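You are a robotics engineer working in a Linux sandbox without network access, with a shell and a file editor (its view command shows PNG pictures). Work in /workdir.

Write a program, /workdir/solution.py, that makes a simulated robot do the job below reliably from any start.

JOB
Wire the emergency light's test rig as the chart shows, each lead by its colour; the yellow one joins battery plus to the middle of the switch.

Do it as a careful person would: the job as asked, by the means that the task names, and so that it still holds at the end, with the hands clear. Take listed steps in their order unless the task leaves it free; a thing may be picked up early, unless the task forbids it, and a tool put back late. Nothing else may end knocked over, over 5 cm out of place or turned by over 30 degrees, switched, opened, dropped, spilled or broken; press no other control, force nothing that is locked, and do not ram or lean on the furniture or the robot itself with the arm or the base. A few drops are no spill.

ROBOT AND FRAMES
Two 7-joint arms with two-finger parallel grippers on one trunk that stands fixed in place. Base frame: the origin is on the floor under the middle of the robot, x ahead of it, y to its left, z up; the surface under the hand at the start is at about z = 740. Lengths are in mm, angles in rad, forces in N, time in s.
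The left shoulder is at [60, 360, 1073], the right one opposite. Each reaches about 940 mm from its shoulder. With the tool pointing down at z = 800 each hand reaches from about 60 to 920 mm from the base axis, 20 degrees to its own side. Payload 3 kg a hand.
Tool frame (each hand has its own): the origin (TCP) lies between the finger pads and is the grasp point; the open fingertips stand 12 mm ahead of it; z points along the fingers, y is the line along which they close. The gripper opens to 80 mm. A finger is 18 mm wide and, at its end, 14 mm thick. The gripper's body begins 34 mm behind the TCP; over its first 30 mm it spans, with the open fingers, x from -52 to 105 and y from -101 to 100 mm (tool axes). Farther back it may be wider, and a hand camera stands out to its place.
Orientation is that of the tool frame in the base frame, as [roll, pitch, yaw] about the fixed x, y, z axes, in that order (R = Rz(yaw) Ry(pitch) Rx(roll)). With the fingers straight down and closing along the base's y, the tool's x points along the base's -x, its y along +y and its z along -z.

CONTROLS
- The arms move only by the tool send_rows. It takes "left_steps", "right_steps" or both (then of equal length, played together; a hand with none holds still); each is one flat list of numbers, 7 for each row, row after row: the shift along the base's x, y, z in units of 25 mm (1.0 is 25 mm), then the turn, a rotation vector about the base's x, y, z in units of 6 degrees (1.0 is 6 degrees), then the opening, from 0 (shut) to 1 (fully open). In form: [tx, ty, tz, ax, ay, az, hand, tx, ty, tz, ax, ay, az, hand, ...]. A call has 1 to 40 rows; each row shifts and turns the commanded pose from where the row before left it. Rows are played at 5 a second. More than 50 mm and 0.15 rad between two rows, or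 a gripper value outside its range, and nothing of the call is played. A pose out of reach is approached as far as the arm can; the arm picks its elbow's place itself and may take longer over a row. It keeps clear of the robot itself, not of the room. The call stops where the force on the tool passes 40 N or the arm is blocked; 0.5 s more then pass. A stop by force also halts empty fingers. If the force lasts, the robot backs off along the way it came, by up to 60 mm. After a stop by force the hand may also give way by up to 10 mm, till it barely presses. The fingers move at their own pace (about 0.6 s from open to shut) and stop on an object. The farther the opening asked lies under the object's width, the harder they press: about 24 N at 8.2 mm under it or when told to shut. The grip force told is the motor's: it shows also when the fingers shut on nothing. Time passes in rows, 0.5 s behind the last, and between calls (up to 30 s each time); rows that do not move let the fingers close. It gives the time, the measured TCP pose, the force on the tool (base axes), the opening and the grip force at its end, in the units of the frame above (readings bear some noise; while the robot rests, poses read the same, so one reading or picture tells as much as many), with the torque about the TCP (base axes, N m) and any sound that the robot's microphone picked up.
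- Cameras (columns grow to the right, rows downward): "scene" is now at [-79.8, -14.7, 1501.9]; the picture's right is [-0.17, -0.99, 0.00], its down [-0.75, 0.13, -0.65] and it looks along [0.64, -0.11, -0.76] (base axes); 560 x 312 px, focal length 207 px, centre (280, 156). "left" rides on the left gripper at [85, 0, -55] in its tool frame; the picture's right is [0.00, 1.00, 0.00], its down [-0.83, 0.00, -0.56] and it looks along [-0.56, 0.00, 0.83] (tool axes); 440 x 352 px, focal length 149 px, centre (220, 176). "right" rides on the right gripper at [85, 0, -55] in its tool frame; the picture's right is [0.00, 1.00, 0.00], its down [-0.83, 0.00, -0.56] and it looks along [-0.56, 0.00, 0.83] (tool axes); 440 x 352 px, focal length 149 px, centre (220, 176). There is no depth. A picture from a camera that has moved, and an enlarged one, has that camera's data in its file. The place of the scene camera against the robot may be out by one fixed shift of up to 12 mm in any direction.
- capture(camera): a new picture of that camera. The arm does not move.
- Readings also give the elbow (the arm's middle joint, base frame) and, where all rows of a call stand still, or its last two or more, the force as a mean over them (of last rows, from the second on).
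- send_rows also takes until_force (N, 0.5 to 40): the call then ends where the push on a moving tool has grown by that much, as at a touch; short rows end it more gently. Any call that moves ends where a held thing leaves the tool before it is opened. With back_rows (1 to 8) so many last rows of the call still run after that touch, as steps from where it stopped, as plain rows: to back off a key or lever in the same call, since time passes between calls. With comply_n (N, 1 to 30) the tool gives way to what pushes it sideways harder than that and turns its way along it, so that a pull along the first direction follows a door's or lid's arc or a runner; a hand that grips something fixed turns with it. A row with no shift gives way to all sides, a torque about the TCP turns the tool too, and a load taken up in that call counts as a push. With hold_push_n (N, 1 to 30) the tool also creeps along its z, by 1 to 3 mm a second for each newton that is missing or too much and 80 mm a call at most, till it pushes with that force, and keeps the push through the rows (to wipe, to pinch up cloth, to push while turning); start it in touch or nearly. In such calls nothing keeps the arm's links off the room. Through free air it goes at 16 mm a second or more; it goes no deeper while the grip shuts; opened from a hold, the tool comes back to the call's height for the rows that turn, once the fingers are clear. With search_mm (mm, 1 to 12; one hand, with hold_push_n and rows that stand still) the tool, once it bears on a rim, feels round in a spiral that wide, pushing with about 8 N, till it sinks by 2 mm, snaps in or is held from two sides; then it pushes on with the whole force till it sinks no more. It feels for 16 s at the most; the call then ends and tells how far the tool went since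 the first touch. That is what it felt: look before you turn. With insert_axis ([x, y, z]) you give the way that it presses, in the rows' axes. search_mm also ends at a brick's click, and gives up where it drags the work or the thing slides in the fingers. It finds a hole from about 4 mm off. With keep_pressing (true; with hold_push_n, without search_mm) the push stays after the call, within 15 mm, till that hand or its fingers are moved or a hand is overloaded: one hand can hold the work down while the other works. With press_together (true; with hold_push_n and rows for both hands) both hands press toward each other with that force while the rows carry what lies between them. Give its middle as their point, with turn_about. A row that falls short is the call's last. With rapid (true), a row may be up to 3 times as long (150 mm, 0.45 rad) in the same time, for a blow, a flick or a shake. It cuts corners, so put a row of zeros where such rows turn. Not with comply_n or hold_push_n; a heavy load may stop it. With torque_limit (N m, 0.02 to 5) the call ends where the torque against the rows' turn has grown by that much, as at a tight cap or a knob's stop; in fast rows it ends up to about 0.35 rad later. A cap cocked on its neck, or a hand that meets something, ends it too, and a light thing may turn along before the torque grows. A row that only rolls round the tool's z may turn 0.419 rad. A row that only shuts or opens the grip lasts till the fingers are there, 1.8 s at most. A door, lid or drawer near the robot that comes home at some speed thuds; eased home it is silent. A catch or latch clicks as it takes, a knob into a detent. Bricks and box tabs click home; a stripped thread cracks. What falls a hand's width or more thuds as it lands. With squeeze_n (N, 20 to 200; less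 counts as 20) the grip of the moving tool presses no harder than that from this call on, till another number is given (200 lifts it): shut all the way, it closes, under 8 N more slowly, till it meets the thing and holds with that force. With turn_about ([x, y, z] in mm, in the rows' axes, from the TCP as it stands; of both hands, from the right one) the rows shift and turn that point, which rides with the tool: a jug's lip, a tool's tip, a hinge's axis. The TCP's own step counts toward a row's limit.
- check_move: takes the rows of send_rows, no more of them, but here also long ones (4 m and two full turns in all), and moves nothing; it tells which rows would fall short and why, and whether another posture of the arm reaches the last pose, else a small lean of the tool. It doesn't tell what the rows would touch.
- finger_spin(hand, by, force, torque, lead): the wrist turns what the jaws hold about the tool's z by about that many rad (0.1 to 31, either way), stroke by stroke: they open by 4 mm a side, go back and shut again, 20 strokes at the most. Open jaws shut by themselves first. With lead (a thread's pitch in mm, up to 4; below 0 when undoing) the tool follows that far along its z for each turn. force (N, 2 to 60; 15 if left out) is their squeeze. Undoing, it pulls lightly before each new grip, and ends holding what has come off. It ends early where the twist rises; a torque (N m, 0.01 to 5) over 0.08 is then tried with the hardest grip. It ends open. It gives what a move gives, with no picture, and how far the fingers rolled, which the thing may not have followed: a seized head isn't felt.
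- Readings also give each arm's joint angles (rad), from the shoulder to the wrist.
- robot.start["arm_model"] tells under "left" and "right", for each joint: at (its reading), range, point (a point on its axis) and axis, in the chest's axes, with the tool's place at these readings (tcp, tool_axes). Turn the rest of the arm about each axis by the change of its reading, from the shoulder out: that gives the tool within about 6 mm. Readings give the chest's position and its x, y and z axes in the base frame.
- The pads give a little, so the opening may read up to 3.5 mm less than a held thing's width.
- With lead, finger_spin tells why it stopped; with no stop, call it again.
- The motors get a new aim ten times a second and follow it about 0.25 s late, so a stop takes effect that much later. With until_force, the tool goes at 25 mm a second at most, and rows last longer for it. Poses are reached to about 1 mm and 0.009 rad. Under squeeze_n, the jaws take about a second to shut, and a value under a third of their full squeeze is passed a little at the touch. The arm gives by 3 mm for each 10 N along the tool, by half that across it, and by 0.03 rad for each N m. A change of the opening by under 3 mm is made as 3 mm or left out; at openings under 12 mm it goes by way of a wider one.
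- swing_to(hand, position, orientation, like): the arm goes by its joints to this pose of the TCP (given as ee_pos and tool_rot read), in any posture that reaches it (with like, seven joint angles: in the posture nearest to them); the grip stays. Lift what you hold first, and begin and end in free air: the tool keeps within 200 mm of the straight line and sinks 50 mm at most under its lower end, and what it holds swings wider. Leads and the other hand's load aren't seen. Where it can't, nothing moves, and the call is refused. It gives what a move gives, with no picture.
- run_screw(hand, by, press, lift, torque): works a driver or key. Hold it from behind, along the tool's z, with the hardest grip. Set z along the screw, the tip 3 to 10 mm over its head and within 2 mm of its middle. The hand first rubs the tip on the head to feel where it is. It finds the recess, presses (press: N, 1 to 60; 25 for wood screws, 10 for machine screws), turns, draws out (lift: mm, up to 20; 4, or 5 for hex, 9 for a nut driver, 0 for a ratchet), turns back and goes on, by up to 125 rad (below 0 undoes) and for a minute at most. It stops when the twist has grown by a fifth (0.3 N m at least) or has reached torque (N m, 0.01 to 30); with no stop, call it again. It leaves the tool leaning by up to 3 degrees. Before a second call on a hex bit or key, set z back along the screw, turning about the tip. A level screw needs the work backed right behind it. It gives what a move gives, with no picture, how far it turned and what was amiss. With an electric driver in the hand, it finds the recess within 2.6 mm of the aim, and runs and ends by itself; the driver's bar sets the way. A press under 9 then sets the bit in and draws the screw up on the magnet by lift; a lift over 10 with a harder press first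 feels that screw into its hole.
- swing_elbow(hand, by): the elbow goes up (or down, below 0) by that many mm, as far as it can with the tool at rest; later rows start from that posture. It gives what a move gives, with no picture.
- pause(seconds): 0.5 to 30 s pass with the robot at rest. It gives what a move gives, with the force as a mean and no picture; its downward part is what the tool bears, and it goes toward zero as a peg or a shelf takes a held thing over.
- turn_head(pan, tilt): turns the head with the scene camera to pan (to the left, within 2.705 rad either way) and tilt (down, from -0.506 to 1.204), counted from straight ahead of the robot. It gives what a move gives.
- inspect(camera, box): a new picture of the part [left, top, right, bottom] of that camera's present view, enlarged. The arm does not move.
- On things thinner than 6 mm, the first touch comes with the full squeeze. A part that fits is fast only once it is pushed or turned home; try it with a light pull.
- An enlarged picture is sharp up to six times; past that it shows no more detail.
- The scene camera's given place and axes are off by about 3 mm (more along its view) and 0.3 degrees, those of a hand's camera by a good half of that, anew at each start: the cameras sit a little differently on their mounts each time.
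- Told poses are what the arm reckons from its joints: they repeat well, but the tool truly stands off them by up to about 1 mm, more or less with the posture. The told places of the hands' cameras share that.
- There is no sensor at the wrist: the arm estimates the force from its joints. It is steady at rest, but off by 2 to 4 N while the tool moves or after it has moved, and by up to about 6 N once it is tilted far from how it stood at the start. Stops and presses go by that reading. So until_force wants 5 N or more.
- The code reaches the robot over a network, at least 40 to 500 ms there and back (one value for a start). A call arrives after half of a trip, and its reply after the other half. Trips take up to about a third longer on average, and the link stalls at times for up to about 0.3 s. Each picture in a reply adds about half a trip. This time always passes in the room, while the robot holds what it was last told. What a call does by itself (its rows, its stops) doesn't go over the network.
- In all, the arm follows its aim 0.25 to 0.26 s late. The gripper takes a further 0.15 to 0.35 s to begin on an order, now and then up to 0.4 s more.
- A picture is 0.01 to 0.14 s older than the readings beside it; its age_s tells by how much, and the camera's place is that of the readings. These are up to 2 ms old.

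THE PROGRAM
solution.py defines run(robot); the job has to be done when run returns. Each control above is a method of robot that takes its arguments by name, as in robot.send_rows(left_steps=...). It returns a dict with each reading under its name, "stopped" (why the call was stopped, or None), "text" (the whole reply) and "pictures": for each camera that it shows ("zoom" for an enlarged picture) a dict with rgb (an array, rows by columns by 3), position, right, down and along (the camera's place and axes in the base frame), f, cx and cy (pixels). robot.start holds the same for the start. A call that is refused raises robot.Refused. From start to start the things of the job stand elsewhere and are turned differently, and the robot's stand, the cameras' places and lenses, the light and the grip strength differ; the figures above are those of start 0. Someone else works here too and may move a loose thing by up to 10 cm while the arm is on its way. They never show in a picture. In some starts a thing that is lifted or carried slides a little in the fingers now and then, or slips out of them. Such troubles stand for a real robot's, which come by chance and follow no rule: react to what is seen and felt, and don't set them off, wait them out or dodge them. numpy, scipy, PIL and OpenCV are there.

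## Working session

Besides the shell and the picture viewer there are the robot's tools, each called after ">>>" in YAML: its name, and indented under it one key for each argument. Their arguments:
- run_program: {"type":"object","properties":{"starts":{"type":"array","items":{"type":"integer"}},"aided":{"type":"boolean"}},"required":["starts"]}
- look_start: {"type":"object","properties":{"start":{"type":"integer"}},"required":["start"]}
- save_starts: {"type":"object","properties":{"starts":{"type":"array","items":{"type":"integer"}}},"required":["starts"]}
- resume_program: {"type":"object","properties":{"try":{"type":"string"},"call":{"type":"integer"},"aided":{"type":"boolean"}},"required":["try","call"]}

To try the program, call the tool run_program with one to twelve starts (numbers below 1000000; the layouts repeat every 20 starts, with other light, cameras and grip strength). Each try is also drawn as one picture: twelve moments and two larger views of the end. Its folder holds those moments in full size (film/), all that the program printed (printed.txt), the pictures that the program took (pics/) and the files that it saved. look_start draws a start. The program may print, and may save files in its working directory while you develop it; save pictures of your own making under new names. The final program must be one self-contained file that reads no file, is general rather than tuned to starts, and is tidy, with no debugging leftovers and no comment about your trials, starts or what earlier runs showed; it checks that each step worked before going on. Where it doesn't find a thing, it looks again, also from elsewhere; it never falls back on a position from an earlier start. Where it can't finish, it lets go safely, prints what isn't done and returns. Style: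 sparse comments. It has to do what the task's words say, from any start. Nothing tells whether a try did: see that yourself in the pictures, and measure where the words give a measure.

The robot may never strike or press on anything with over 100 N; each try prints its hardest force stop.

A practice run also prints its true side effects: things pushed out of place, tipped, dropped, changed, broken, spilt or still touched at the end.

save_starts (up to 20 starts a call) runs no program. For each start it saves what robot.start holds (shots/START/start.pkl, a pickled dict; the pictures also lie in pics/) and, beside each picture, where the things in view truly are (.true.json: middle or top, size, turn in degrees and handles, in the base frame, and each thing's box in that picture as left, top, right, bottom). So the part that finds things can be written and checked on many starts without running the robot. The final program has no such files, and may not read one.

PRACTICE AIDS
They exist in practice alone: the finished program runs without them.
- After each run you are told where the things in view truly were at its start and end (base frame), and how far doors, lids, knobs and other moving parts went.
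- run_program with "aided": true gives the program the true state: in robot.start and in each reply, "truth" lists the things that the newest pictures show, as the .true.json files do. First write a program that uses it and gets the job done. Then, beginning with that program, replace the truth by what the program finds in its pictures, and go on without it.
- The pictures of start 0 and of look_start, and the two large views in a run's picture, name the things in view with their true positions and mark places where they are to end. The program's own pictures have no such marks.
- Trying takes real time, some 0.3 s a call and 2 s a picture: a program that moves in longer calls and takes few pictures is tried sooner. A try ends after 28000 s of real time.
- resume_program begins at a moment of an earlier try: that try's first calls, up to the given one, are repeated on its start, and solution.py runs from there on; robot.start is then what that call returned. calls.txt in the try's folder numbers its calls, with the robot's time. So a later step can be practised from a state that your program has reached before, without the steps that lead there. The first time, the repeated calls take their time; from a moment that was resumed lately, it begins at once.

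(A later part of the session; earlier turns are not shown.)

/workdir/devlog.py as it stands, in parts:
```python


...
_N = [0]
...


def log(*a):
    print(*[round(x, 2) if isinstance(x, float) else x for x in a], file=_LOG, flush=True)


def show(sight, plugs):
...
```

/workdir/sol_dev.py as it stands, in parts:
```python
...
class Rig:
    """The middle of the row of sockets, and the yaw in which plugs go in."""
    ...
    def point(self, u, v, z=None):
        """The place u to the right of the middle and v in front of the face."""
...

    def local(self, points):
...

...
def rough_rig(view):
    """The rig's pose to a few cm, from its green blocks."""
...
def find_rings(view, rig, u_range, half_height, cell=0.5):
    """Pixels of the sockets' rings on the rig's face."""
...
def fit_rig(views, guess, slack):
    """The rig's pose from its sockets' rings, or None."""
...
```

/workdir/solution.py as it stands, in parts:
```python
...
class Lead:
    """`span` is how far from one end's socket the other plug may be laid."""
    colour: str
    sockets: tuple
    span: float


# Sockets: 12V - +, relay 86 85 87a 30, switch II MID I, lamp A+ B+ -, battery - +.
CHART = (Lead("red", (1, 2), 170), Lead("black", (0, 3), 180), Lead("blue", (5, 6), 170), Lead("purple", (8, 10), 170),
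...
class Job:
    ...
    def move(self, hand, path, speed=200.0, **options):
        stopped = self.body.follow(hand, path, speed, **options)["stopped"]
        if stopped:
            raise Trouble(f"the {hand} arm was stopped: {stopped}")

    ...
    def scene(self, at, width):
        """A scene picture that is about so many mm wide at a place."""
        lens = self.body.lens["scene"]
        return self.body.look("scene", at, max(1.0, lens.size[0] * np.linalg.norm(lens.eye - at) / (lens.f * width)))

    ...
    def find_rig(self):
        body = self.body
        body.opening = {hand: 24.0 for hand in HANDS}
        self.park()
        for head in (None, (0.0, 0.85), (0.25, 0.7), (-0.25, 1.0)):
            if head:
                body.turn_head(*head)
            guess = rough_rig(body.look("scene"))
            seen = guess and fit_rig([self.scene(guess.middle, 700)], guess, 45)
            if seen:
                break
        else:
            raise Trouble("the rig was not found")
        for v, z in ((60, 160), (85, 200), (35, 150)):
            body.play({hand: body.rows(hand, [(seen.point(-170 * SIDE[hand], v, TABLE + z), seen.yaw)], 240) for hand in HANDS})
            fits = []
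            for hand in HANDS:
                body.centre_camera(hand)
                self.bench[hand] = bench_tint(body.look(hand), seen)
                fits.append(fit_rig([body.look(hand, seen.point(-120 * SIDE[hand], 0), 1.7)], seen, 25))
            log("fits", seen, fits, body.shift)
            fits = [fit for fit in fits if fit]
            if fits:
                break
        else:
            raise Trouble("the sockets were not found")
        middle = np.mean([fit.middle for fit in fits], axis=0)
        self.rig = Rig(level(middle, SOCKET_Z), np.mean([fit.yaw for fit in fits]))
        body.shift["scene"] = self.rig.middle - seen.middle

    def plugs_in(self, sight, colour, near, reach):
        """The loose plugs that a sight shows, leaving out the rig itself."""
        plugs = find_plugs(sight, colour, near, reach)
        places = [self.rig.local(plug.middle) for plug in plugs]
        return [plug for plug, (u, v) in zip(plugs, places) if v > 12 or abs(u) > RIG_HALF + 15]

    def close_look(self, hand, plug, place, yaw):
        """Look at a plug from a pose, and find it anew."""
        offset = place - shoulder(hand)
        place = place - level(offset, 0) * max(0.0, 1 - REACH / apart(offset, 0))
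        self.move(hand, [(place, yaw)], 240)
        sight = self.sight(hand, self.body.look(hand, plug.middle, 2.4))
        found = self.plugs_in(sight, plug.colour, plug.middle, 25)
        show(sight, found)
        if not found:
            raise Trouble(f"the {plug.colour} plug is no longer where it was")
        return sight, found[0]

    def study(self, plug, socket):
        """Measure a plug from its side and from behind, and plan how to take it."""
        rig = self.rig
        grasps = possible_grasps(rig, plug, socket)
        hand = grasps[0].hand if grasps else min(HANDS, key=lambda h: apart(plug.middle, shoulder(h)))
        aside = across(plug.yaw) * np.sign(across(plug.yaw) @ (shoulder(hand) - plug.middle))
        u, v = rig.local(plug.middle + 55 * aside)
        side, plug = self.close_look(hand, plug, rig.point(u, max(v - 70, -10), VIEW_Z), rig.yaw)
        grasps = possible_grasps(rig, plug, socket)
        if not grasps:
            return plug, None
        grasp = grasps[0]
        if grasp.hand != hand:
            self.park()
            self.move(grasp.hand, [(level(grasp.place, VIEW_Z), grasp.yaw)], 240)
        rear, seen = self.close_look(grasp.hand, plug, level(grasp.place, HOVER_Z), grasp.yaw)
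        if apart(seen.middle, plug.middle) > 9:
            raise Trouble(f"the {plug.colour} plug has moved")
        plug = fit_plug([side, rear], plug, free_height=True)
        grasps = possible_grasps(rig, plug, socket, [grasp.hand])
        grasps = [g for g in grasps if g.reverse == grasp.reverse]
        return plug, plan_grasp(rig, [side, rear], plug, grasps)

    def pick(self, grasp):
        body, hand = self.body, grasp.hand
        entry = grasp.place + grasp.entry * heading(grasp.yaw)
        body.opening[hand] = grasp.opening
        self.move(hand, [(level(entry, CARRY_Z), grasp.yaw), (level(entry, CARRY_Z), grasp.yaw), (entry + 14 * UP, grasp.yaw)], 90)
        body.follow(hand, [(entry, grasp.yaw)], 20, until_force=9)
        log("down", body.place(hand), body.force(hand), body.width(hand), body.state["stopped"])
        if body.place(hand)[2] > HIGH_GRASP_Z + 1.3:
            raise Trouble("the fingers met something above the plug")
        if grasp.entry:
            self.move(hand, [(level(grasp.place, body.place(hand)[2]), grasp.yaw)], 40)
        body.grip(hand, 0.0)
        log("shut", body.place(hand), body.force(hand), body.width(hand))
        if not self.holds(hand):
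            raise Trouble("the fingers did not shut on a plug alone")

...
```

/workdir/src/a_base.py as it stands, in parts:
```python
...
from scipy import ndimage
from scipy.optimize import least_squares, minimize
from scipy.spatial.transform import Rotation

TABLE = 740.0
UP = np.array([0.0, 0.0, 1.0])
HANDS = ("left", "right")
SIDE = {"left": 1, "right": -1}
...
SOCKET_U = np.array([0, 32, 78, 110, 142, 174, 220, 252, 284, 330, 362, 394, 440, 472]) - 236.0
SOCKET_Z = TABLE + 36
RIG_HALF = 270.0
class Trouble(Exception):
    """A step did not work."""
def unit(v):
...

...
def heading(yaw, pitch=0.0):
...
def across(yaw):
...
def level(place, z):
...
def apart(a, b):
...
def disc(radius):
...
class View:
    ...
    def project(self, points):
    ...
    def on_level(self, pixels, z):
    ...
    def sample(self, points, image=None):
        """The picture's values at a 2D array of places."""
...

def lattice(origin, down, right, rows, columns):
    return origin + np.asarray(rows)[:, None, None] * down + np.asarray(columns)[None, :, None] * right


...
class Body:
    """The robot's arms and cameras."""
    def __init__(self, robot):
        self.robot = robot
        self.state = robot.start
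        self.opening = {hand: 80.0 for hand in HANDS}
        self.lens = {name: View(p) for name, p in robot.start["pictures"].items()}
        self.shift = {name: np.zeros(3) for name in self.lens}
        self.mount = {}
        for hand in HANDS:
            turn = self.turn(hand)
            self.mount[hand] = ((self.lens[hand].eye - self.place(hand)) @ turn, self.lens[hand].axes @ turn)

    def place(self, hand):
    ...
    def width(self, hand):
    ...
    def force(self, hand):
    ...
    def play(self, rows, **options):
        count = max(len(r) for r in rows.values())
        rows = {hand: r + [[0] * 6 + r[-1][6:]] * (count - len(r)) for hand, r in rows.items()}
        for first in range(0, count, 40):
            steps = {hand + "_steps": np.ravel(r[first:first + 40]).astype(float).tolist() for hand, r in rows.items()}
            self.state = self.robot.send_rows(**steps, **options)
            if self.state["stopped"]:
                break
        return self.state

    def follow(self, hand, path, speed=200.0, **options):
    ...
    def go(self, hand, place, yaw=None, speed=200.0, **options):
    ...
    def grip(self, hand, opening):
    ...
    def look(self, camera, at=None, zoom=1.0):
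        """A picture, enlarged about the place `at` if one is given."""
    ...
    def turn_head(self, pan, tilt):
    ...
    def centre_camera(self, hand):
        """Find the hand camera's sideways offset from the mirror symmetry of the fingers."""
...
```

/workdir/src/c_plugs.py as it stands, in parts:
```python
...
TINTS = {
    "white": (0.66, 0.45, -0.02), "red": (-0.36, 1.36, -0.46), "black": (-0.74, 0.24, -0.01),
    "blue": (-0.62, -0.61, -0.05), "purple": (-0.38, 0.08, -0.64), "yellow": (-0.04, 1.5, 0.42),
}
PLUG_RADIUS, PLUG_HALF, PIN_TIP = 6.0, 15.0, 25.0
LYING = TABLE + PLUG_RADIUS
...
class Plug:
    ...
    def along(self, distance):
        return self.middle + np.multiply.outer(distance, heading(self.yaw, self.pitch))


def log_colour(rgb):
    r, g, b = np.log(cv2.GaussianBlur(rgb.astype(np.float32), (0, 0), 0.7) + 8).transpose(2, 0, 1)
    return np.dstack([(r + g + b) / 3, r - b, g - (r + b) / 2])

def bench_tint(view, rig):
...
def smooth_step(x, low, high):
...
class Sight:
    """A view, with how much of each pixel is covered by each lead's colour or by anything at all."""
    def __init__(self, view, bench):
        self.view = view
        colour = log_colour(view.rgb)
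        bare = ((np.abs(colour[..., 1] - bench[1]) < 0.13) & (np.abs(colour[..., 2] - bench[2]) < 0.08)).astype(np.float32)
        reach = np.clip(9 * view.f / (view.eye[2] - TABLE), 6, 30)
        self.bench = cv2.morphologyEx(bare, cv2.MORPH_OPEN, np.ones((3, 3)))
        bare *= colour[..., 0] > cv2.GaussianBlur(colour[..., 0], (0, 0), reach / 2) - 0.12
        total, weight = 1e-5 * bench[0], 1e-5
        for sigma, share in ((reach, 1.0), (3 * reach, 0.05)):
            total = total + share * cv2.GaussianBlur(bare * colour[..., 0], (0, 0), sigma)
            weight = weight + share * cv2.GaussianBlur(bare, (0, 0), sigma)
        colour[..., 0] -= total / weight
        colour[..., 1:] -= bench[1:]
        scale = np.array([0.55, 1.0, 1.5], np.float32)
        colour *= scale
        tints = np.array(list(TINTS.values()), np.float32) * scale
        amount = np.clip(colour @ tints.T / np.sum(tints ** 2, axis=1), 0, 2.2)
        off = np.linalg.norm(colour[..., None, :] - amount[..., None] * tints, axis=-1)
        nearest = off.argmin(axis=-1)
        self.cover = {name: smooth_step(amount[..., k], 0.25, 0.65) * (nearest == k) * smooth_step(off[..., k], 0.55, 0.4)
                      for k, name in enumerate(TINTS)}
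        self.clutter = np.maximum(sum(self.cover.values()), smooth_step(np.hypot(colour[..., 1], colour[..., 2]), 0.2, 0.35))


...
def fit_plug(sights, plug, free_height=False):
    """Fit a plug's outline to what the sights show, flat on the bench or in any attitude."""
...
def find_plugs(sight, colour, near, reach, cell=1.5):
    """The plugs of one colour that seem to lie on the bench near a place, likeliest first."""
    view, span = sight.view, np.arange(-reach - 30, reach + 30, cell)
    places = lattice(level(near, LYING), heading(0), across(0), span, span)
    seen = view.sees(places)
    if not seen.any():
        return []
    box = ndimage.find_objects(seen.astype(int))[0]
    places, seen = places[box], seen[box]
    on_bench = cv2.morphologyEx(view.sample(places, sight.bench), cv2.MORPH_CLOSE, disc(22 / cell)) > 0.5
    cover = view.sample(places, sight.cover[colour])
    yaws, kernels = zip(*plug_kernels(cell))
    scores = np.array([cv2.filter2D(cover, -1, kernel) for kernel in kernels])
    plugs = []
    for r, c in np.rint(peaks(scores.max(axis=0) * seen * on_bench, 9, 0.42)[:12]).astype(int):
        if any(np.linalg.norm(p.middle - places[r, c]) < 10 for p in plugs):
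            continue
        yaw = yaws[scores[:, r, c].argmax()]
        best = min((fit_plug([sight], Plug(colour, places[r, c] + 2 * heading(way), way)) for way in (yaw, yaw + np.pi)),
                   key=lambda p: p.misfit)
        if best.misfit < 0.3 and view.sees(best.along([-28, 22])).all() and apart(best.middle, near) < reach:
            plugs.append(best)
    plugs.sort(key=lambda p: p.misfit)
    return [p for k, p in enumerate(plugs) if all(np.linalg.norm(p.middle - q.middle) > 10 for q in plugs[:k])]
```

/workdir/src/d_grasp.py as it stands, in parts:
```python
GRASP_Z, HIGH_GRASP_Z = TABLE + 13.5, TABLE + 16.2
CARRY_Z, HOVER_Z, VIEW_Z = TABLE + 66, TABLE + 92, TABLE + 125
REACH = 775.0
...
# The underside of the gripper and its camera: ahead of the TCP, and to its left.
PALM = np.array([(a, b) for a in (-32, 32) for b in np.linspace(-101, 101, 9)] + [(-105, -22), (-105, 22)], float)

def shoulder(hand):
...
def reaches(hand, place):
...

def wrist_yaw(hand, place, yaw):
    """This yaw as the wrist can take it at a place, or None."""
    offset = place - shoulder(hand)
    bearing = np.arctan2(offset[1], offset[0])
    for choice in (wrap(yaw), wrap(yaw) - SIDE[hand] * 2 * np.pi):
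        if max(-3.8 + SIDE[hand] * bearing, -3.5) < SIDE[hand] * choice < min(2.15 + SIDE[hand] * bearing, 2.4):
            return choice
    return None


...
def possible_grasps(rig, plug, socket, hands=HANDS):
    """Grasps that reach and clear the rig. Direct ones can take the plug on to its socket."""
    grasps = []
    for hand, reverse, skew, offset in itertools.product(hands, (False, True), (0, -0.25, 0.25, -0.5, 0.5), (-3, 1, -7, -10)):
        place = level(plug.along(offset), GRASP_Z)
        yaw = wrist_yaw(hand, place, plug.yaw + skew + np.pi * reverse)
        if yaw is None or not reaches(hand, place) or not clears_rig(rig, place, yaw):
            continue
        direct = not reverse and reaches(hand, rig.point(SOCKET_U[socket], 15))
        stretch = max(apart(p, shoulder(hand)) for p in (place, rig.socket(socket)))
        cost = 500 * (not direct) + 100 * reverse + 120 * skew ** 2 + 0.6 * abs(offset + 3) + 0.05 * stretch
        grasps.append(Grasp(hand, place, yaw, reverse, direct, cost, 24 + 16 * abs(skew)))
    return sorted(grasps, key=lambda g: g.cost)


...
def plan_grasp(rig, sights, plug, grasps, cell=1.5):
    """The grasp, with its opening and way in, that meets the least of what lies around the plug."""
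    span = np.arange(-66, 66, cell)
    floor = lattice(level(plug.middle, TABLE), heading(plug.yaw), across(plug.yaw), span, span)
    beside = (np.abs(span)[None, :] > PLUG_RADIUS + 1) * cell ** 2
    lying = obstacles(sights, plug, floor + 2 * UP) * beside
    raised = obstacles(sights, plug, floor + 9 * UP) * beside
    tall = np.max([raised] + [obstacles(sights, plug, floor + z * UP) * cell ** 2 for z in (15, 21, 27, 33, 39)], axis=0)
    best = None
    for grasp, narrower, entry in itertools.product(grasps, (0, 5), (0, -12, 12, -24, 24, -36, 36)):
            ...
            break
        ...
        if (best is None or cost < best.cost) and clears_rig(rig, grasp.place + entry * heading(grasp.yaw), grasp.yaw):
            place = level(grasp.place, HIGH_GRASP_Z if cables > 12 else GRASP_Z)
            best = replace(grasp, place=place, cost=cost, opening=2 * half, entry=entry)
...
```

View /workdir/pics/m.png

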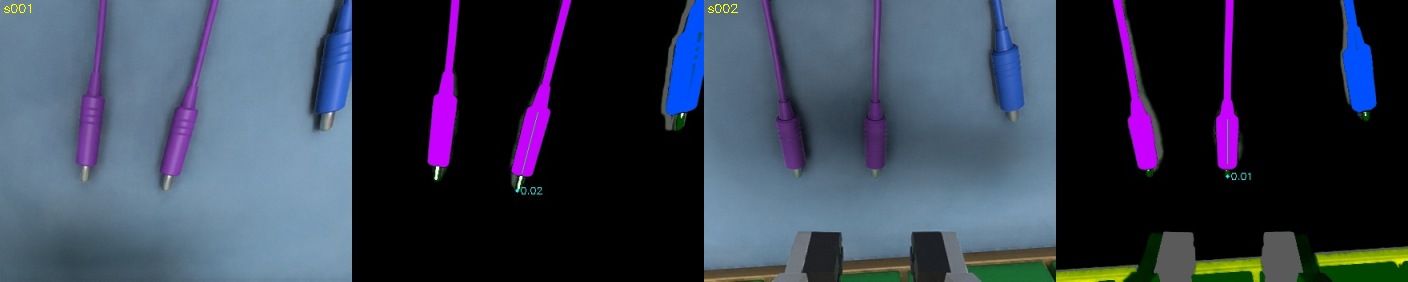

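```bash
cd /workdir && python - <<'E'
s=open('src/c_plugs.py').read()
s=s.replace('''        reach = np.clip(9 * view.f / (view.eye[2] - TABLE), 6, 30)
''','''        pixels_per_mm = view.f / (view.eye[2] - TABLE)
        reach = np.clip(9 * pixels_per_mm, 6, 30)
''')
s=s.replace('''        nearest = off.argmin(axis=-1)
''','''        nearest = off.argmin(axis=-1)
        # Close up, contact shadows are dark enough to pass for black.
        amount[..., list(TINTS).index("black")] -= 0.4 * smooth_step(pixels_per_mm, 1.0, 1.7)
''')
s+='''def cable_costs(sight, colour, ends, cell=2.0):
    """For each pair of ends, how hard it is to get from one to the other along a cable of this colour."""
    view = sight.view
    spots = view.on_level(view.project(np.array(ends)), LYING)
    low, high = spots.min(axis=0) - [220, 220, 0], spots.max(axis=0) + 220
    places = lattice(low, heading(0), across(0), *(np.arange(0, size, cell) for size in (high - low)[:2]))
    own = smooth_step(cv2.dilate(view.sample(places, sight.cover[colour]), disc(1)), 0.05, 0.3)
    toll = np.minimum(15 - 14 * own, 15 - 9 * view.sample(places, sight.clutter)).ravel()
    index = np.arange(toll.size).reshape(places.shape[:2])
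    a = np.concatenate([index[:-1].ravel(), index[:, :-1].ravel()])
    b = np.concatenate([index[1:].ravel(), index[:, 1:].ravel()])
    nodes = [index[tuple(np.rint((spot - low)[:2] / cell).astype(int))] for spot in spots]
    return dijkstra(csr_matrix((toll[a] + toll[b], (a, b)), (toll.size,) * 2), False, nodes)[:, nodes]


'''
open('src/c_plugs.py','w').write(s)

s=open('src/a_base.py').read()
s=s.replace("from scipy.optimize import least_squares, minimize\n","from scipy.optimize import least_squares\nfrom scipy.sparse import csr_matrix\nfrom scipy.sparse.csgraph import dijkstra\n")
s=s.replace('''        self.opening = {hand: 80.0''','''        self.heard = ""
        self.opening = {hand: 80.0''')
s=s.replace('''            if self.state["stopped"]:
                break
''','''            self.heard += str(self.state.get("heard") or "")
            if self.state.get("heard") or self.state["stopped"]: log("   *", self.state["t"], self.state.get("heard"), str(self.state["stopped"])[:110])
            if self.state["stopped"]:
                break
''')
open('src/a_base.py','w').write(s)

s=open('src/d_grasp.py').read()
s=s.replace("PALM = np.array([(a, b) for a in (-32, 32) for b in np.linspace(-101, 101, 9)] + [(-105, -22), (-105, 22)], float)",
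"PALM = np.array([(a, b) for a in (-16, 16) for b in np.linspace(-100, 100, 9)] + [(-70, -20), (-70, 20)], float)")
s=s.replace("(v > 4)","(v > 3)")
s=s.replace('''        place = level(plug.along(offset), GRASP_Z)
''','''        place = level(plug.along(offset), GRASP_Z if plug.lies_flat() else max(GRASP_Z, plug.along(offset)[2] + 6))
''')
s=s.replace("direct = not reverse and reaches","direct = plug.lies_flat() and not reverse and reaches")
s=s.replace("place = level(grasp.place, HIGH_GRASP_Z if cables > 12 else GRASP_Z)","place = level(grasp.place, max(grasp.place[2], HIGH_GRASP_Z if cables > 12 else GRASP_Z))")
s=s.replace('''    floor = lattice(level(plug.middle, TABLE),''','''    floor = lattice(level(plug.middle, TABLE if plug.lies_flat() else max(TABLE, plug.middle[2] - PLUG_RADIUS)),''')
open('src/d_grasp.py','w').write(s)
s=open('src/c_plugs.py').read()
s=s.replace('''heading(self.yaw, self.pitch))

''','''heading(self.yaw, self.pitch))

    def lies_flat(self):
        return self.middle[2] < LYING + 5 and abs(self.pitch) < 0.15

''',1)
open('src/c_plugs.py','w').write(s)
E
cat > src/e_job.py <<'E'
@dataclass(frozen=True)
class Lead:
    """`span` is how far from one end's socket the other plug may be laid."""
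    colour: str
    sockets: tuple
    span: float


SOCKETS = ("12 V -", "12 V +", "relay 86", "relay 85", "relay 87a", "relay 30", "switch II", "switch MID", "switch I",
           "lamp A+", "lamp B+", "lamp -", "battery -", "battery +")
CHART = (Lead("red", (1, 2), 170), Lead("black", (0, 3), 180), Lead("blue", (5, 6), 170), Lead("purple", (8, 10), 170),
         Lead("black", (11, 12), 170), Lead("white", (4, 9), 260), Lead("yellow", (7, 13), 260))
PARK = {hand: np.array([400.0, 450.0 * SIDE[hand], 1100.0]) for hand in HANDS}
LANE, STANDOFF, SEATED_V = 165.0, 24.0, 15.5
MOST_SETBACKS = 7


class Job:
    def __init__(self, robot):
        self.body = Body(robot)
        self.rig = None
        self.overview = None
        self.bench = {}
        self.seated = set()
        self.setbacks = {lead: 0 for lead in CHART}

    def move(self, hand, path, speed=200.0):
        stopped = self.body.follow(hand, path, speed)["stopped"]
        if stopped:
            raise Trouble(f"the {hand} arm was stopped: {stopped}")

    def holds(self, hand):
        return self.body.opening[hand] == 0 and 9.3 < self.body.width(hand) < 12.8

    def park(self):
        body, rows = self.body, {}
        for hand in HANDS:
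            here = body.place(hand)
            if np.linalg.norm(here - PARK[hand]) > 15:
                rise = [(level(here, VIEW_Z), None)] if here[2] < VIEW_Z - 10 else []
                rows[hand] = body.rows(hand, rise + [(PARK[hand], 0.0)], 240)
        if rows:
            body.play(rows)

    # Looking

    def scene(self, at, width):
        """A scene picture that is about so many mm wide at a place."""
        lens = self.body.lens["scene"]
        return self.body.look("scene", at, max(1.0, lens.size[0] * np.linalg.norm(lens.eye - at) / (lens.f * width)))

    def find_rig(self):
        body = self.body
        body.opening = {hand: 24.0 for hand in HANDS}
        self.park()
        for head in (None, (0.0, 0.85), (0.25, 0.7), (-0.25, 1.0)):
            if head:
                body.turn_head(*head)
            whole = body.look("scene")
            guess = rough_rig(whole)
            seen = guess and fit_rig([self.scene(guess.middle, 700)], guess, 45)
            if seen:
                break
        else:
            raise Trouble("the rig was not found")
        self.bench["scene"] = bench_tint(whole, seen)
        for v, z in ((60, 160), (85, 200), (35, 150)):
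            body.play({hand: body.rows(hand, [(seen.point(-170 * SIDE[hand], v, TABLE + z), seen.yaw)], 240) for hand in HANDS})
            fits = []
            for hand in HANDS:
                body.centre_camera(hand)
                self.bench[hand] = bench_tint(body.look(hand), seen)
                fit = fit_rig([body.look(hand, seen.point(-120 * SIDE[hand], 0), 1.7)], seen, 25)
                if fit:
                    body.shift[hand][2] = fit.middle[2] - SOCKET_Z
                    fits.append(fit)
            log("fits", seen.middle, [(f.middle, round(float(f.yaw), 4)) for f in fits], body.shift)
            if fits:
                break
        else:
            raise Trouble("the sockets were not found")
        middle = np.mean([fit.middle for fit in fits], axis=0)
        self.rig = Rig(level(middle, SOCKET_Z), np.mean([fit.yaw for fit in fits]))
        body.shift["scene"] = self.rig.middle - seen.middle

    def plugs_in(self, sight, colour, near, reach):
        """The loose plugs that a sight shows, leaving out the rig itself."""
        plugs = find_plugs(sight, colour, near, reach)
        places = [self.rig.local(plug.middle) for plug in plugs]
        return [plug for plug, (u, v) in zip(plugs, places) if v > 12 or abs(u) > RIG_HALF + 15]

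    def open_sockets(self, lead):
        return [k for k in lead.sockets if k not in self.seated]

    def sweep(self):
        """Sights of the whole bench from above, through the hands' cameras."""
        body, sights = self.body, []
        for u, v in ((330, 90), (140, 70)):
            body.play({hand: body.rows(hand, [(within_reach(hand, self.rig.point(-u * SIDE[hand], v, TABLE + 210)), self.rig.yaw)], 240)
                       for hand in HANDS})
            sights += [Sight(body.look(hand, level(body.place(hand) - 80 * heading(self.rig.yaw), TABLE), 1.7), self.bench[hand])
                       for hand in HANDS]
        self.park()
        return sights

    def survey(self, leads, thorough):
        """The loose plugs of each of these leads, where all of them were found."""
        middle = self.rig.point(0, 120, TABLE)
        self.park()
        self.overview = Sight(self.scene(middle, 1050), self.bench["scene"])
        sights = [self.overview] + (self.sweep() if thorough else [])
        found, everything = {}, []
        for colour in {lead.colour for lead in leads}:
            kin = [lead for lead in CHART if lead.colour == colour and self.open_sockets(lead)]
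            plugs = distinct([plug for sight in sights for plug in self.plugs_in(sight, colour, middle, 560)], 22)
            wanted = sum(len(self.open_sockets(lead)) for lead in kin)
            everything += plugs
            if len(plugs) >= wanted:
                found.update(self.share_out(kin, plugs[:wanted]))
        show(self.overview, everything)
        return {lead: found[lead] for lead in leads if lead in found}

    def share_out(self, kin, plugs):
        """Tell two leads of one colour apart by following their cables."""
        if len(kin) == 1:
            return {kin[0]: plugs}
        seated = [k for lead in kin for k in lead.sockets if k in self.seated]
        ends = [plug.along(-PIN_TIP) for plug in plugs] + [self.rig.point(SOCKET_U[k], 45) for k in seated]
        cost = cable_costs(self.overview, kin[0].colour, ends)
        owner = {len(plugs) + n: next(lead for lead in kin if k in lead.sockets) for n, k in enumerate(seated)}
        options = []
        for first in itertools.combinations(range(4), 2):
            pairs = dict(zip(kin, (first, tuple(k for k in range(4) if k not in first))))
            if all(k in pairs[lead] for k, lead in owner.items()):
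                travel = sum(apart(ends[k], self.rig.socket(lead.sockets[0])) for lead, pair in pairs.items() for k in pair)
                options.append((sum(cost[pair] for pair in pairs.values()) + 0.05 * travel, pairs))
        log("pairing", [round(o[0]) for o in options])
        pairs = min(options, key=lambda option: option[0])[1]
        return {lead: [plugs[k] for k in pair if k < len(plugs)] for lead, pair in pairs.items()}

    def check_sockets(self):
        """Forget the sockets in which no plug of the right colour is seen."""
        self.park()
        for half in (-1, 1):
            sight = Sight(self.scene(self.rig.point(half * 125, 30), 420), self.bench["scene"])
            show(sight, [])
            for lead in CHART:
                for k in lead.sockets:
                    if k in self.seated and SOCKET_U[k] * half > 0:
                        body = self.rig.point(*np.meshgrid(SOCKET_U[k] + np.arange(-3, 4.0), np.arange(14, 27.0)))
                        cover = sight.view.sample(body, sight.cover[lead.colour]).mean()
                        log("socket", k, float(cover))
                        if cover < 0.3:
                            self.seated.remove(k)

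    def close_look(self, hand, plug, place, yaw):
        """Look at a plug from a pose, and find it anew."""
        self.move(hand, [(within_reach(hand, place), yaw)], 240)
        sight = Sight(self.body.look(hand, plug.middle, 2.4), self.bench[hand])
        found = self.plugs_in(sight, plug.colour, plug.middle, 35)
        show(sight, found)
        if not found:
            raise Trouble(f"the {plug.colour} plug is no longer where it was")
        return sight, min(found, key=lambda p: p.misfit + 0.004 * apart(p.middle, plug.middle))

    # Choosing

    def choose(self, loose):
        """The next plug and its socket. A lead waits while it would drag over or cover other loose plugs."""
        def cost(lead):
            if len(loose[lead]) == 1:
                return 3 * self.setbacks[lead] - 4
            corners = [self.rig.local(plug.middle) for plug in loose[lead]]
            corners += [(SOCKET_U[k], v) for k in lead.sockets for v in (0, 115)]
            zone = cv2.convexHull(np.array(corners, np.float32))
            others = [plug for other in loose if other != lead for plug in loose[other]]
            gaps = [-cv2.pointPolygonTest(zone, tuple(map(float, self.rig.local(plug.middle))), True) for plug in others]
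            return smooth_step(np.array(gaps), 35, 5).sum() + 3 * self.setbacks[lead] + lead.span / 30 - 5 + corners[0][1] / 200

        lead = min(loose, key=cost)
        sockets = self.open_sockets(lead)
        plugs = sorted(loose[lead], key=lambda plug: self.rig.local(plug.along(-PIN_TIP))[0])
        travel = sum(SOCKET_U[k] - self.rig.local(plug.middle)[0] for k, plug in zip(sockets, plugs))
        first = (int(travel > 0) + self.setbacks[lead] // 2) % len(plugs)
        return lead, plugs[first], sockets[first]

    def study(self, plug, socket):
        """Measure a plug from its side and from behind, and plan how to take it."""
        rig = self.rig
        grasps = possible_grasps(rig, plug, socket)
        hand = grasps[0].hand if grasps else nearest_hand(plug.middle)
        aside = across(plug.yaw) * np.sign(across(plug.yaw) @ (shoulder(hand) - plug.middle))
        u, v = rig.local(plug.middle + 55 * aside)
        side, plug = self.close_look(hand, plug, rig.point(u, max(v - 70, -10), VIEW_Z), rig.yaw)
        grasps = possible_grasps(rig, plug, socket)
        if not grasps:
            return plug, None
        grasp = grasps[0]
        if grasp.hand != hand:
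            self.park()
        if grasp.hand != hand or abs(grasp.yaw - rig.yaw) > 0.5:
            self.move(grasp.hand, [(level(grasp.place, VIEW_Z), grasp.yaw)], 240)
        rear, seen = self.close_look(grasp.hand, plug, level(grasp.place, HOVER_Z), grasp.yaw)
        plug = fit_plug([side, rear], replace(seen, middle=crossing([side.view, rear.view], [plug.middle, seen.middle])), True)
        if plug.misfit > 0.3 or not LYING - 6 < plug.middle[2] < TABLE + 60:
            raise Trouble(f"the {plug.colour} plug has moved")
        grasps = [g for g in possible_grasps(rig, plug, socket, [grasp.hand]) if g.reverse == grasp.reverse]
        return plug, plan_grasp(rig, [side, rear], plug, grasps)

    # Handling

    def pick(self, grasp):
        body, hand = self.body, grasp.hand
        entry = grasp.place + grasp.entry * heading(grasp.yaw)
        body.opening[hand] = grasp.opening
        above = (level(entry, max(CARRY_Z, entry[2] + 25)), grasp.yaw)
        self.move(hand, [above, above, (entry + 14 * UP, grasp.yaw)], 90)
        body.go(hand, entry, grasp.yaw, 20, until_force=9)
        log("down", body.place(hand), body.force(hand), body.width(hand))
        if body.place(hand)[2] > max(entry[2], HIGH_GRASP_Z) + 1.5:
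            raise Trouble("the fingers met something above the plug")
        if grasp.entry:
            self.move(hand, [(level(grasp.place, body.place(hand)[2]), grasp.yaw)], 40)
        body.grip(hand, 0.0)
        log("shut", body.place(hand), body.force(hand), body.width(hand))
        if not self.holds(hand):
            raise Trouble("the fingers did not shut on a plug alone")

    def carry(self, hand, goal, yaw, trailing):
        """Lift the plug over the seated ones and take it above a place. A trailing end is kept away from the rig."""
        rig, here = self.rig, self.body.place(hand)
        (u, v), goal_u = rig.local(here), rig.local(goal)[0]
        path = [(level(here, max(CARRY_Z, here[2] + 10)), None)]
        if trailing and abs(goal_u - u) > 80:
            path += [(rig.point(way, max(v, LANE), CARRY_Z), yaw) for way in (0.75 * u + 0.25 * goal_u, goal_u)]
        self.move(hand, path + [(level(goal, CARRY_Z), yaw)], 130)
        if not self.holds(hand):
            raise Trouble("the plug slipped out of the fingers")

    def aim(self, hand, socket):
        """The socket's place along the face as this hand sees it."""
        view, u = self.body.look(hand, self.rig.socket(socket), 4), SOCKET_U[socket]
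        rings = find_rings(view, self.rig, (u - 6, u + 6), 7)
        keep(view)
        log("ring", len(rings) and self.rig.local(view.on_level(rings[0], SOCKET_Z)), u)
        return self.rig.local(view.on_level(rings[0], SOCKET_Z))[0] if len(rings) else u

    def seat(self, hand, socket, tip):
        """Push the held plug home. `tip` is how far its pin's tip is ahead of the TCP and below it."""
        body, rig = self.body, self.rig
        height, inward = SOCKET_Z + tip[1], heading(rig.yaw)
        self.move(hand, [(rig.point(SOCKET_U[socket], tip[0] + STANDOFF, height), rig.yaw)], 60)
        u = self.aim(hand, socket)
        for raised in (0, 4, -4):
            self.move(hand, [(rig.point(u, tip[0] + 7, height + raised), rig.yaw)], 50)
            body.heard = body.heard.replace("snap", "")
            body.play({hand: [[0] * 7] * 5}, hold_push_n=22, search_mm=6, insert_axis=inward.tolist())
            log("felt", rig.local(body.place(hand)), body.place(hand)[2] - height, tip, body.width(hand))
            if "snap" not in body.heard and rig.local(body.place(hand))[1] < tip[0] - 2:
                body.go(hand, body.place(hand) + 16 * inward, None, 6, until_force=25)
                log("pushed", rig.local(body.place(hand)), body.place(hand)[2] - height)
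            if "snap" in body.heard:
                self.seated.add(socket)
                return
            keep(body.look(hand, body.place(hand), 3))
            if not self.holds(hand):
                break
            self.move(hand, [(body.place(hand) - 16 * inward, None)], 30)
        raise Trouble(f"the plug did not go into {SOCKETS[socket]}")

    def free_spot(self, hand, lead, socket):
        """A clear place on the bench from which a hand can take a plug to its socket."""
        rig, sight = self.rig, self.overview
        spots = rig.point(*np.meshgrid(np.arange(-330, 331, 10.0), np.arange(90, 221, 10.0)), TABLE).reshape(-1, 3)
        takers = [h for h in HANDS if reaches(h, rig.point(SOCKET_U[socket], 15))]
        ahead = spots + 25 * heading(rig.yaw)
        cost = 0.05 * apart(spots, rig.point(SOCKET_U[socket], 160)) + 0.05 * apart(spots, self.body.place(hand))
        cost += 1000 * ~reaches(hand, ahead) + 500 * ~np.any([reaches(h, ahead) for h in takers], axis=0)
        for k in set(lead.sockets) & self.seated:
            cost += 3 * np.maximum(0, apart(spots, rig.socket(k)) - lead.span)
        patch = lattice(0, heading(rig.yaw), across(rig.yaw), np.arange(-30, 31, 2.0), np.arange(-28, 29, 2.0)).reshape(-1, 3)
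        places = spots[:, None] + patch + 4 * UP
        others = np.maximum(sight.clutter - sight.cover[lead.colour], 0)
        cost += 300 * sight.view.sample(places, others).mean(axis=1)
        return spots[np.argmin(cost)]

    def lay_down(self, hand, lead, socket, reverse):
        """Lay the held plug on a clear place, pointing at the rig."""
        body, spot = self.body, self.free_spot(hand, lead, socket)
        yaw = wrist_yaw(hand, spot, self.rig.yaw + np.pi * reverse)
        log("lay down", self.rig.local(spot), yaw)
        self.carry(hand, spot, yaw, len(self.open_sockets(lead)) == 2)
        self.move(hand, [(level(spot, GRASP_Z + 16), None)], 90)
        body.go(hand, level(spot, GRASP_Z), None, 20, until_force=7)

    def rake(self, plug):
        """Draw a plug that lies too near the rig away from it with shut fingers."""
        body, rig, hand = self.body, self.rig, nearest_hand(plug.middle)
        if rig.local(plug.middle)[1] > 110 or not reaches(hand, plug.middle):
            raise Trouble(f"the {plug.colour} plug is out of reach")
        choices = [rig.local(plug.along(offset)) for offset in (-14, -6, -22, 2, -32)]
        u, v = max(choices, key=lambda uv: min([26] + [abs(uv[0] - SOCKET_U[k]) for k in self.seated]))
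        v = max(v - 24, 20)
        log("rake", u, v)
        if body.place(hand)[2] > VIEW_Z + 50:
            self.park()
        body.opening[hand] = 0.0
        self.move(hand, [(rig.point(u, v, VIEW_Z), rig.yaw), (rig.point(u, v, CARRY_Z), rig.yaw)])
        body.go(hand, rig.point(u, v, GRASP_Z), None, 25, until_force=6)
        body.go(hand, rig.point(u, v + 65, body.place(hand)[2]), None, 25, until_force=6)

    def let_go(self):
        body = self.body
        for hand in HANDS:
            if body.opening[hand] == 0:
                body.grip(hand, 20.0)
        self.park()

    def connect(self, lead, plug, socket):
        """Bring a plug to its socket, or to a better place from which to take it there."""
        plug, grasp = self.study(plug, socket)
        log("plug", np.array(self.rig.local(plug.middle)), plug.middle[2], "yaw", plug.yaw, "pitch", plug.pitch, "misfit", plug.misfit)
        if grasp is None:
            self.rake(plug)
            return
        log("grasp", grasp.hand, grasp.place, grasp.yaw, "rev", grasp.reverse, "direct", grasp.direct, "cost", grasp.cost, "op", grasp.opening, "entry", grasp.entry)
        hand = grasp.hand
        self.pick(grasp)
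        if not grasp.direct:
            self.lay_down(hand, lead, socket, grasp.reverse)
            return
        here = self.body.place(hand)
        tip = ((plug.middle - here) @ heading(plug.yaw) + PIN_TIP, here[2] - LYING)
        try:
            self.carry(hand, self.rig.point(SOCKET_U[socket], tip[0] + STANDOFF), self.rig.yaw, len(self.open_sockets(lead)) == 2)
            self.seat(hand, socket, tip)
        except Trouble:
            if self.holds(hand):
                self.lay_down(hand, lead, socket, False)
            raise

    def wire(self):
        self.find_rig()
        thorough = False
        while True:
            if "pop" in self.body.heard or len(self.seated) == len(SOCKETS):
                self.body.heard = ""
                self.check_sockets()
            leads = [lead for lead in CHART if self.open_sockets(lead) and self.setbacks[lead] < MOST_SETBACKS]
            if not leads:
                return
            begun = [lead for lead in leads if len(self.open_sockets(lead)) == 1 and self.setbacks[lead] < 2]
            loose = self.survey(begun or leads, thorough)
            if not loose:
                for lead in begun or leads:
                    self.setbacks[lead] += 1
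                log("NOT FOUND", begun or leads)
                thorough = True
                continue
            lead, plug, socket = self.choose(loose)
            log("==", self.body.state["t"], lead.colour, socket, np.array(self.rig.local(plug.middle)), "yaw", plug.yaw)
            try:
                self.connect(lead, plug, socket)
                thorough = False
            except Trouble as trouble:
                log("TROUBLE", trouble)
                thorough = self.setbacks[lead] > 0
            if socket not in self.seated:
                self.setbacks[lead] += 1
            self.let_go()


def run(robot):
    job = Job(robot)
    try:
        job.wire()
    except (Trouble, robot.Refused) as trouble:
        print(f"Stopped: {trouble}")
        job.let_go()
    for lead in CHART:
        for socket in job.open_sockets(lead):
            print(f"Not done: the {lead.colour} lead is not plugged into {SOCKETS[socket]}.")
    log("END", len(job.seated), list(job.setbacks.values()))
E
python - <<'E'
s=open('/workdir/src/d_grasp.py').read()
s=s.replace('''def wrist_yaw(''','''def within_reach(hand, place):
    offset = level(place - shoulder(hand), 0)
    return place - offset * max(0.0, 1 - REACH / np.linalg.norm(offset))


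def nearest_hand(place):
    return min(HANDS, key=lambda hand: apart(place, shoulder(hand)))


def wrist_yaw(''')
open('/workdir/src/d_grasp.py','w').write(s)
s=open('/workdir/src/c_plugs.py').read()
s=s.replace('''    plugs.sort(key=lambda p: p.misfit)
    return [p for k, p in enumerate(plugs) if all(np.linalg.norm(p.middle - q.middle) > 10 for q in plugs[:k])]
''','''    return distinct(plugs, 10)


def distinct(plugs, gap):
    plugs = sorted(plugs, key=lambda p: p.misfit)
    return [p for k, p in enumerate(plugs) if all(apart(p.middle, q.middle) > gap for q in plugs[:k])]
''')
open('/workdir/src/c_plugs.py','w').write(s)
s=open('/workdir/src/a_base.py').read()
s=s.replace('''def lattice(''','''def crossing(views, places):
    """The point nearest to the rays from these views through these places."""
    rays = [unit(place - view.eye) for view, place in zip(views, places)]
    flats = [np.eye(3) - np.outer(ray, ray) for ray in rays]
    return np.linalg.solve(sum(flats), sum(flat @ view.eye for flat, view in zip(flats, views)))


def lattice(''',1)
open('/workdir/src/a_base.py','w').write(s)
E
cat >> devlog.py <<'E'


def keep(view):
    _N[0] += 1
    cv2.imwrite('s%03d.jpg' % _N[0], view.rgb[..., ::-1])
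    log('  pic s%03d' % _N[0])
E
python - <<'E'
s=open('/workdir/devlog.py').read()
s=s.replace("print(*[round(x, 2) if isinstance(x, float) else x for x in a], file=_LOG, flush=True)","print(*[round(float(x), 2) if isinstance(x, float) else np.array(x) if isinstance(x, tuple) else x for x in a], file=_LOG, flush=True)")
open('/workdir/devlog.py','w').write(s)
E
cat > build.sh <<'E'
cd /workdir; cat src/[a-e]_*.py devlog.py > solution.py; cat src/[a-e]_*.py > sol_dev.py; printf '\ndef log(*a): pass\ndef show(*a): pass\ndef keep(*a): pass\n' >> sol_dev.py; python -m pyflakes solution.py 2>/dev/null; python -c "import sol_dev"
E
sh build.sh
```

```text
(no output)
```

>>> run_program:
  starts: [21,22]

```text
start 21: the program ran to its end; ended at 369 s after 231 calls; force stops 0; side effects: none; picture: runs/010_start21/film.png
truly, at the start (base frame, mm): white patch lead middle [476.0, 230.0, 742.0]; white plug middle [583.0, 246.0, 746.0], turned -94.0 degrees; white plug middle [580.0, 198.0, 746.0], turned -94.0 degrees; red patch lead middle [456.0, 112.0, 743.0]; red plug middle [528.0, 133.0, 746.0], turned -93.0 degrees; red plug middle [525.0, 85.0, 746.0], turned -93.0 degrees; black patch lead middle [504.0, 12.0, 743.0]; black plug middle [574.0, 49.0, 746.0], turned -79.0 degrees; black plug middle [583.0, 2.0, 746.0], turned -79.0 degrees; blue patch lead middle [502.0, -89.0, 743.0]; blue plug middle [575.0, -73.0, 746.0], turned -97.0 degrees; blue plug middle [569.0, -121.0, 746.0], turned -97.0 degrees; purple patch lead middle [511.0, -255.0, 743.0]; purple plug middle [562.0, -201.0, 746.0], turned -62.0 degrees; purple plug middle [585.0, -243.0, 746.0], turned -62.0 degrees; black patch lead middle [368.0, -250.0, 743.0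]
truly, at the end (base frame, mm): white patch lead middle [529.0, -80.0, 760.0]; white plug middle [623.0, 14.0, 776.0], turned -90.0 degrees; white plug middle [623.0, -174.0, 776.0], turned -90.0 degrees; red patch lead middle [553.0, 100.0, 769.0]; red plug middle [623.0, 124.0, 776.0], turned -90.0 degrees; red plug middle [623.0, 78.0, 776.0], turned -90.0 degrees; black patch lead middle [552.0, 101.0, 766.0]; black plug middle [623.0, 156.0, 776.0], turned -90.0 degrees; black plug middle [623.0, 46.0, 776.0], turned -90.0 degrees; blue patch lead middle [553.0, -40.0, 771.0]; blue plug middle [623.0, -18.0, 776.0], turned -90.0 degrees; blue plug middle [623.0, -64.0, 776.0], turned -90.0 degrees; purple patch lead middle [555.0, -165.0, 765.0]; purple plug middle [623.0, -128.0, 776.0], turned -90.0 degrees; purple plug middle [623.0, -206.0, 776.0], turned -90.0 degrees; black patch lead middle [553.0, -260.0, 771.0]

start 22: the program ran to its end; ended at 496 s after 298 calls; force stops 0; side effects: none; picture: runs/010_start22/film.png
truly, at the start (base frame, mm): white patch lead middle [442.0, 409.0, 742.0]; white plug middle [541.0, 454.0, 746.0], turned -78.0 degrees; white plug middle [551.0, 407.0, 746.0], turned -78.0 degrees; red patch lead middle [474.0, 305.0, 743.0]; red plug middle [546.0, 326.0, 746.0], turned -93.0 degrees; red plug middle [544.0, 278.0, 746.0], turned -93.0 degrees; black patch lead middle [398.0, 237.0, 743.0]; black plug middle [477.0, 234.0, 746.0], turned -110.0 degrees; black plug middle [461.0, 189.0, 746.0], turned -110.0 degrees; blue patch lead middle [499.0, 161.0, 743.0]; blue plug middle [562.0, 203.0, 746.0], turned -77.0 degrees; blue plug middle [572.0, 156.0, 746.0], turned -77.0 degrees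; purple patch lead middle [482.0, 14.0, 743.0]; purple plug middle [554.0, 35.0, 746.0], turned -93.0 degrees; purple plug middle [551.0, -13.0, 746.0], turned -93.0 degrees; black patch lead middle [481.0, -63.0, 743.0]
truly, at the end (base frame, mm): white patch lead middle [529.0, 120.0, 760.0]; white plug middle [623.0, 214.0, 776.0], turned -90.0 degrees; white plug middle [623.0, 26.0, 776.0], turned -90.0 degrees; red patch lead middle [553.0, 300.0, 770.0]; red plug middle [623.0, 324.0, 776.0], turned -90.0 degrees; red plug middle [623.0, 278.0, 776.0], turned -90.0 degrees; black patch lead middle [553.0, 305.0, 766.0]; black plug middle [623.0, 356.0, 776.0], turned -90.0 degrees; black plug middle [623.0, 246.0, 776.0], turned -90.0 degrees; blue patch lead middle [553.0, 155.0, 771.0]; blue plug middle [623.0, 182.0, 776.0], turned -89.0 degrees; blue plug middle [623.0, 136.0, 776.0], turned -90.0 degrees; purple patch lead middle [555.0, 34.0, 767.0]; purple plug middle [623.0, 72.0, 776.0], turned -90.0 degrees; purple plug middle [623.0, -6.0, 776.0], turned -90.0 degrees; black patch lead middle [553.0, -59.0, 771.0]
```

```bash
cd /workdir && grep -v "pic s\|^down\|^shut\|^socket\|it sank" runs/010_start22/log.txt | cut -c1-150; grep "^socket" runs/010_start2[12]/log.txt | awk '{printf "%s ",$3}'; grep -c . runs/010_start22/printed.txt
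```

```text
fits [636.64 125.45 776.87] [(array([641.11, 119.14, 776.03]), 0.0002), (array([637.78, 119.71, 776.84]), -0.0026)] {'scene': array([0., 0., 0.]), 'ri
pairing [860, 4455, 4456, 4459, 4460, 901]
== 9.3 blue 6 [-35.78  66.14] yaw 0.23
plug [-36.54  65.36] 747.88 yaw 0.22 pitch -0.03 misfit 0.02
grasp left [571.2 155.4 756.2] 0.22 rev False direct True cost 34.0 op 24.0 entry 0
ring [-16.07  -0.73] -16.0
felt [-16.75  16.57] -0.4 [27.33  9.4 ] 10.6
== 34.3 blue 5 [-84.54  73.11] yaw 0.65
plug [-85.4   71.91] 748.64 yaw 0.64 pitch -0.05 misfit 0.02
grasp left [562.03 200.73 756.2 ] 0.64 rev False direct True cost 35.2 op 24.0 entry 0
ring [-61.99  -0.09] -62.0
felt [-62.15  22.22] -0.8 [32.56 10.5 ] 10.8
pairing [992, 4612, 4613, 4615, 4616, 1033]
== 59.2 purple 8 [85.4  85.15] yaw -0.05
plug [85.55 83.2 ] 745.32 yaw -0.06 pitch -0.02 misfit 0.02
grasp left [553.15  34.14 756.2 ] -0.06 rev False direct True cost 35.49 op 24.0 entry 0
ring [48.02 -1.  ] 48.0
felt [47.54 15.39] -0.8 [27.82 10.8 ] 10.8
== 85.8 purple 10 [129.19  80.1 ] yaw -0.81
plug [127.54  82.22] 746.05 yaw -0.82 pitch -0.02 misfit 0.02
grasp right [550.27  -0.69 756.2 ] -0.82 rev False direct True cost 40.38 op 24.0 entry 0
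ring [125.46   2.98] 126.0
felt [124.76  26.7 ] -1.1 [35.27 10.  ] 10.8
pairing [1052, 4756, 4757, 4759, 4760, 1093]
== 110.2 black 11 [179.56  82.4 ] yaw -0.27
plug [178.2   83.87] 745.58 yaw -0.26 pitch -0.04 misfit 0.04
grasp right [552.47 -57.9  756.2 ] -0.26 rev False direct True cost 36.05 op 24.0 entry 0
ring [157.45   1.5 ] 158.0
felt [156.85  19.16] -0.1 [28.08  9.7 ] 10.8
pairing [1108, 5234, 5375]
== 133.8 black 12 [230.24  87.6 ] yaw -0.88
plug [229.    87.85] 743.0 yaw -0.9 pitch 0.03 misfit 0.05
grasp right [ 546.95 -104.01  756.2 ] -0.9 rev False direct True cost 40.32 op 24.0 entry 0
ring [203.91   1.77] 204.0
felt [203.05  20.61] 0.7 [31.85  9.7 ] 10.8
== 163.5 red 2 [-157.38   94.73] yaw -0.04
plug [-156.34   91.73] 743.98 yaw -0.04 pitch 0.04 misfit 0.03
grasp left [544.91 275.99 756.2 ] -0.04 rev False direct True cost 35.04 op 24.0 entry 0
ring [-157.95   -0.57] -158.0
felt [-158.36   14.44] -1.0 [28.21 10.2 ] 10.8
== 187.2 red 1 [-222.01   70.96] yaw 0.67
plug [-222.32   70.47] 749.8 yaw 0.66 pitch -0.04 misfit 0.01
grasp left [561.38 335.66 756.2 ] 0.66 rev False direct True cost 51.96 op 24.0 entry 0
ring [-203.88    0.89] -204.0
felt [-204.15   24.79] 0.3 [35.03 10.6 ] 10.8
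== 209.5 black 0 [-112.62  161.66] yaw -0.34
plug [-112.62  159.62] 744.13 yaw -0.35 pitch -0.03 misfit 0.05
grasp left [477.14 233.27 756.2 ] -0.35 rev False direct True cost 31.91 op 24.0 entry 0
ring [-235.71   -1.52] -236.0
felt [-236.36   16.13] 0.0 [28.79 10.8 ] 10.8
== 234.7 black 3 [-100.65  171.12] yaw -1.84
plug [-102.45  172.24] 753.81 yaw -1.82 pitch -0.14 misfit 0.19
grasp left [468.06 224.96 760.23] -1.82 rev False direct False cost 532.47 op 24.0 entry 0
TROUBLE the fingers did not shut on a plug alone
== 252.5 black 3 [-101.14  170.4 ] yaw -1.82
plug [-103.05  171.96] 755.02 yaw -1.8 pitch -0.16 misfit 0.21
grasp left [468.29 225.56 761.5 ] -1.8 rev False direct False cost 532.47 op 24.0 entry 0
TROUBLE the fingers did not shut on a plug alone
== 278.4 black 3 [-100.7   166.38] yaw -1.83
plug [-103.    170.21] 755.1 yaw -1.81 pitch -0.14 misfit 0.19
grasp left [470.05 225.52 761.52] -1.81 rev False direct False cost 532.47 op 24.0 entry 0
TROUBLE the fingers did not shut on a plug alone
== 310.9 yellow 7 [326.4   33.66] yaw 0.28
plug [325.72  31.51] 742.58 yaw 0.29 pitch 0.06 misfit 0.03
grasp right [ 604.68 -207.11  756.2 ] 0.29 rev False direct True cost 42.72 op 24.0 entry 0
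ring [15.5   2.46] 16.0
felt [14.95 17.93] 0.3 [27.53 10.3 ] 10.8
== 343.6 yellow 13 [261.4  107.12] yaw -1.09
plug [260.34 108.28] 743.61 yaw -1.1 pitch 0.05 misfit 0.02
grasp right [ 529.51 -138.11  756.2 ] -1.1 rev False direct True cost 35.01 op 24.0 entry 0
ring [235.59   2.33] 236.0
felt [235.75  16.87] -0.6 [27.61 10.4 ] 10.8
== 377.4 black 3 [-101.86  168.42] yaw -1.82
plug [-101.99  169.71] 754.67 yaw -1.8 pitch -0.13 misfit 0.19
grasp left [470.53 224.52 761.05] -1.8 rev False direct False cost 532.47 op 24.0 entry 0
lay down [-120.  120.] -0.0
   * 397.1 None stopped in row 4 (left hand): the force on the tool changed by as much as was asked; the commanded pose now li
== 405.5 black 3 [-119.83  115.65] yaw -0.69
plug [-119.09  114.36] 748.63 yaw -0.69 pitch -0.07 misfit 0.09
grasp left [522.91 240.55 756.2 ] -0.69 rev False direct True cost 32.47 op 24.0 entry 0
ring [-125.06   -4.4 ] -126.0
felt [-125.95   17.  ] 0.4 [27.98 10.  ] 10.8
NOT FOUND [Lead(colour='white', sockets=(4, 9), span=260)]
== 442.0 white 9 [-285.09   84.85] yaw 0.2
plug [-286.47   85.92] 746.81 yaw 0.2 pitch 0.01 misfit 0.02
grasp left [550.93 405.39 756.2 ] 0.2 rev False direct True cost 36.91 op 24.0 entry 0
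ring [94.38 -1.36] 94.0
felt [94.14 15.54] -1.1 [27.67 10.5 ] 10.8
== 468.9 white 4 [-172.22  164.82] yaw 1.53
plug [-172.62  165.27] 749.88 yaw 1.55 pitch 0.01 misfit 0.03
grasp left [474.14 282.24 756.2 ] 1.55 rev False direct True cost 65.82 op 24.0 entry 0
ring [-93.62  -1.65] -94.0
felt [-94.04  25.66] -1.8 [35.43  9.7 ] 10.8
END 14 [0, 4, 0, 0, 0, 1, 0]
1.0 1.0 0.81 0.79 0.83 0.81 1.0 1.0 1.0 0.83 0.8 1.0 1.0 1.0 1.0 1.0 0.83 0.66 0.72 0.8 1.0 1.0 1.0 0.81 0.78 1.0 1.0 1.0 0
```

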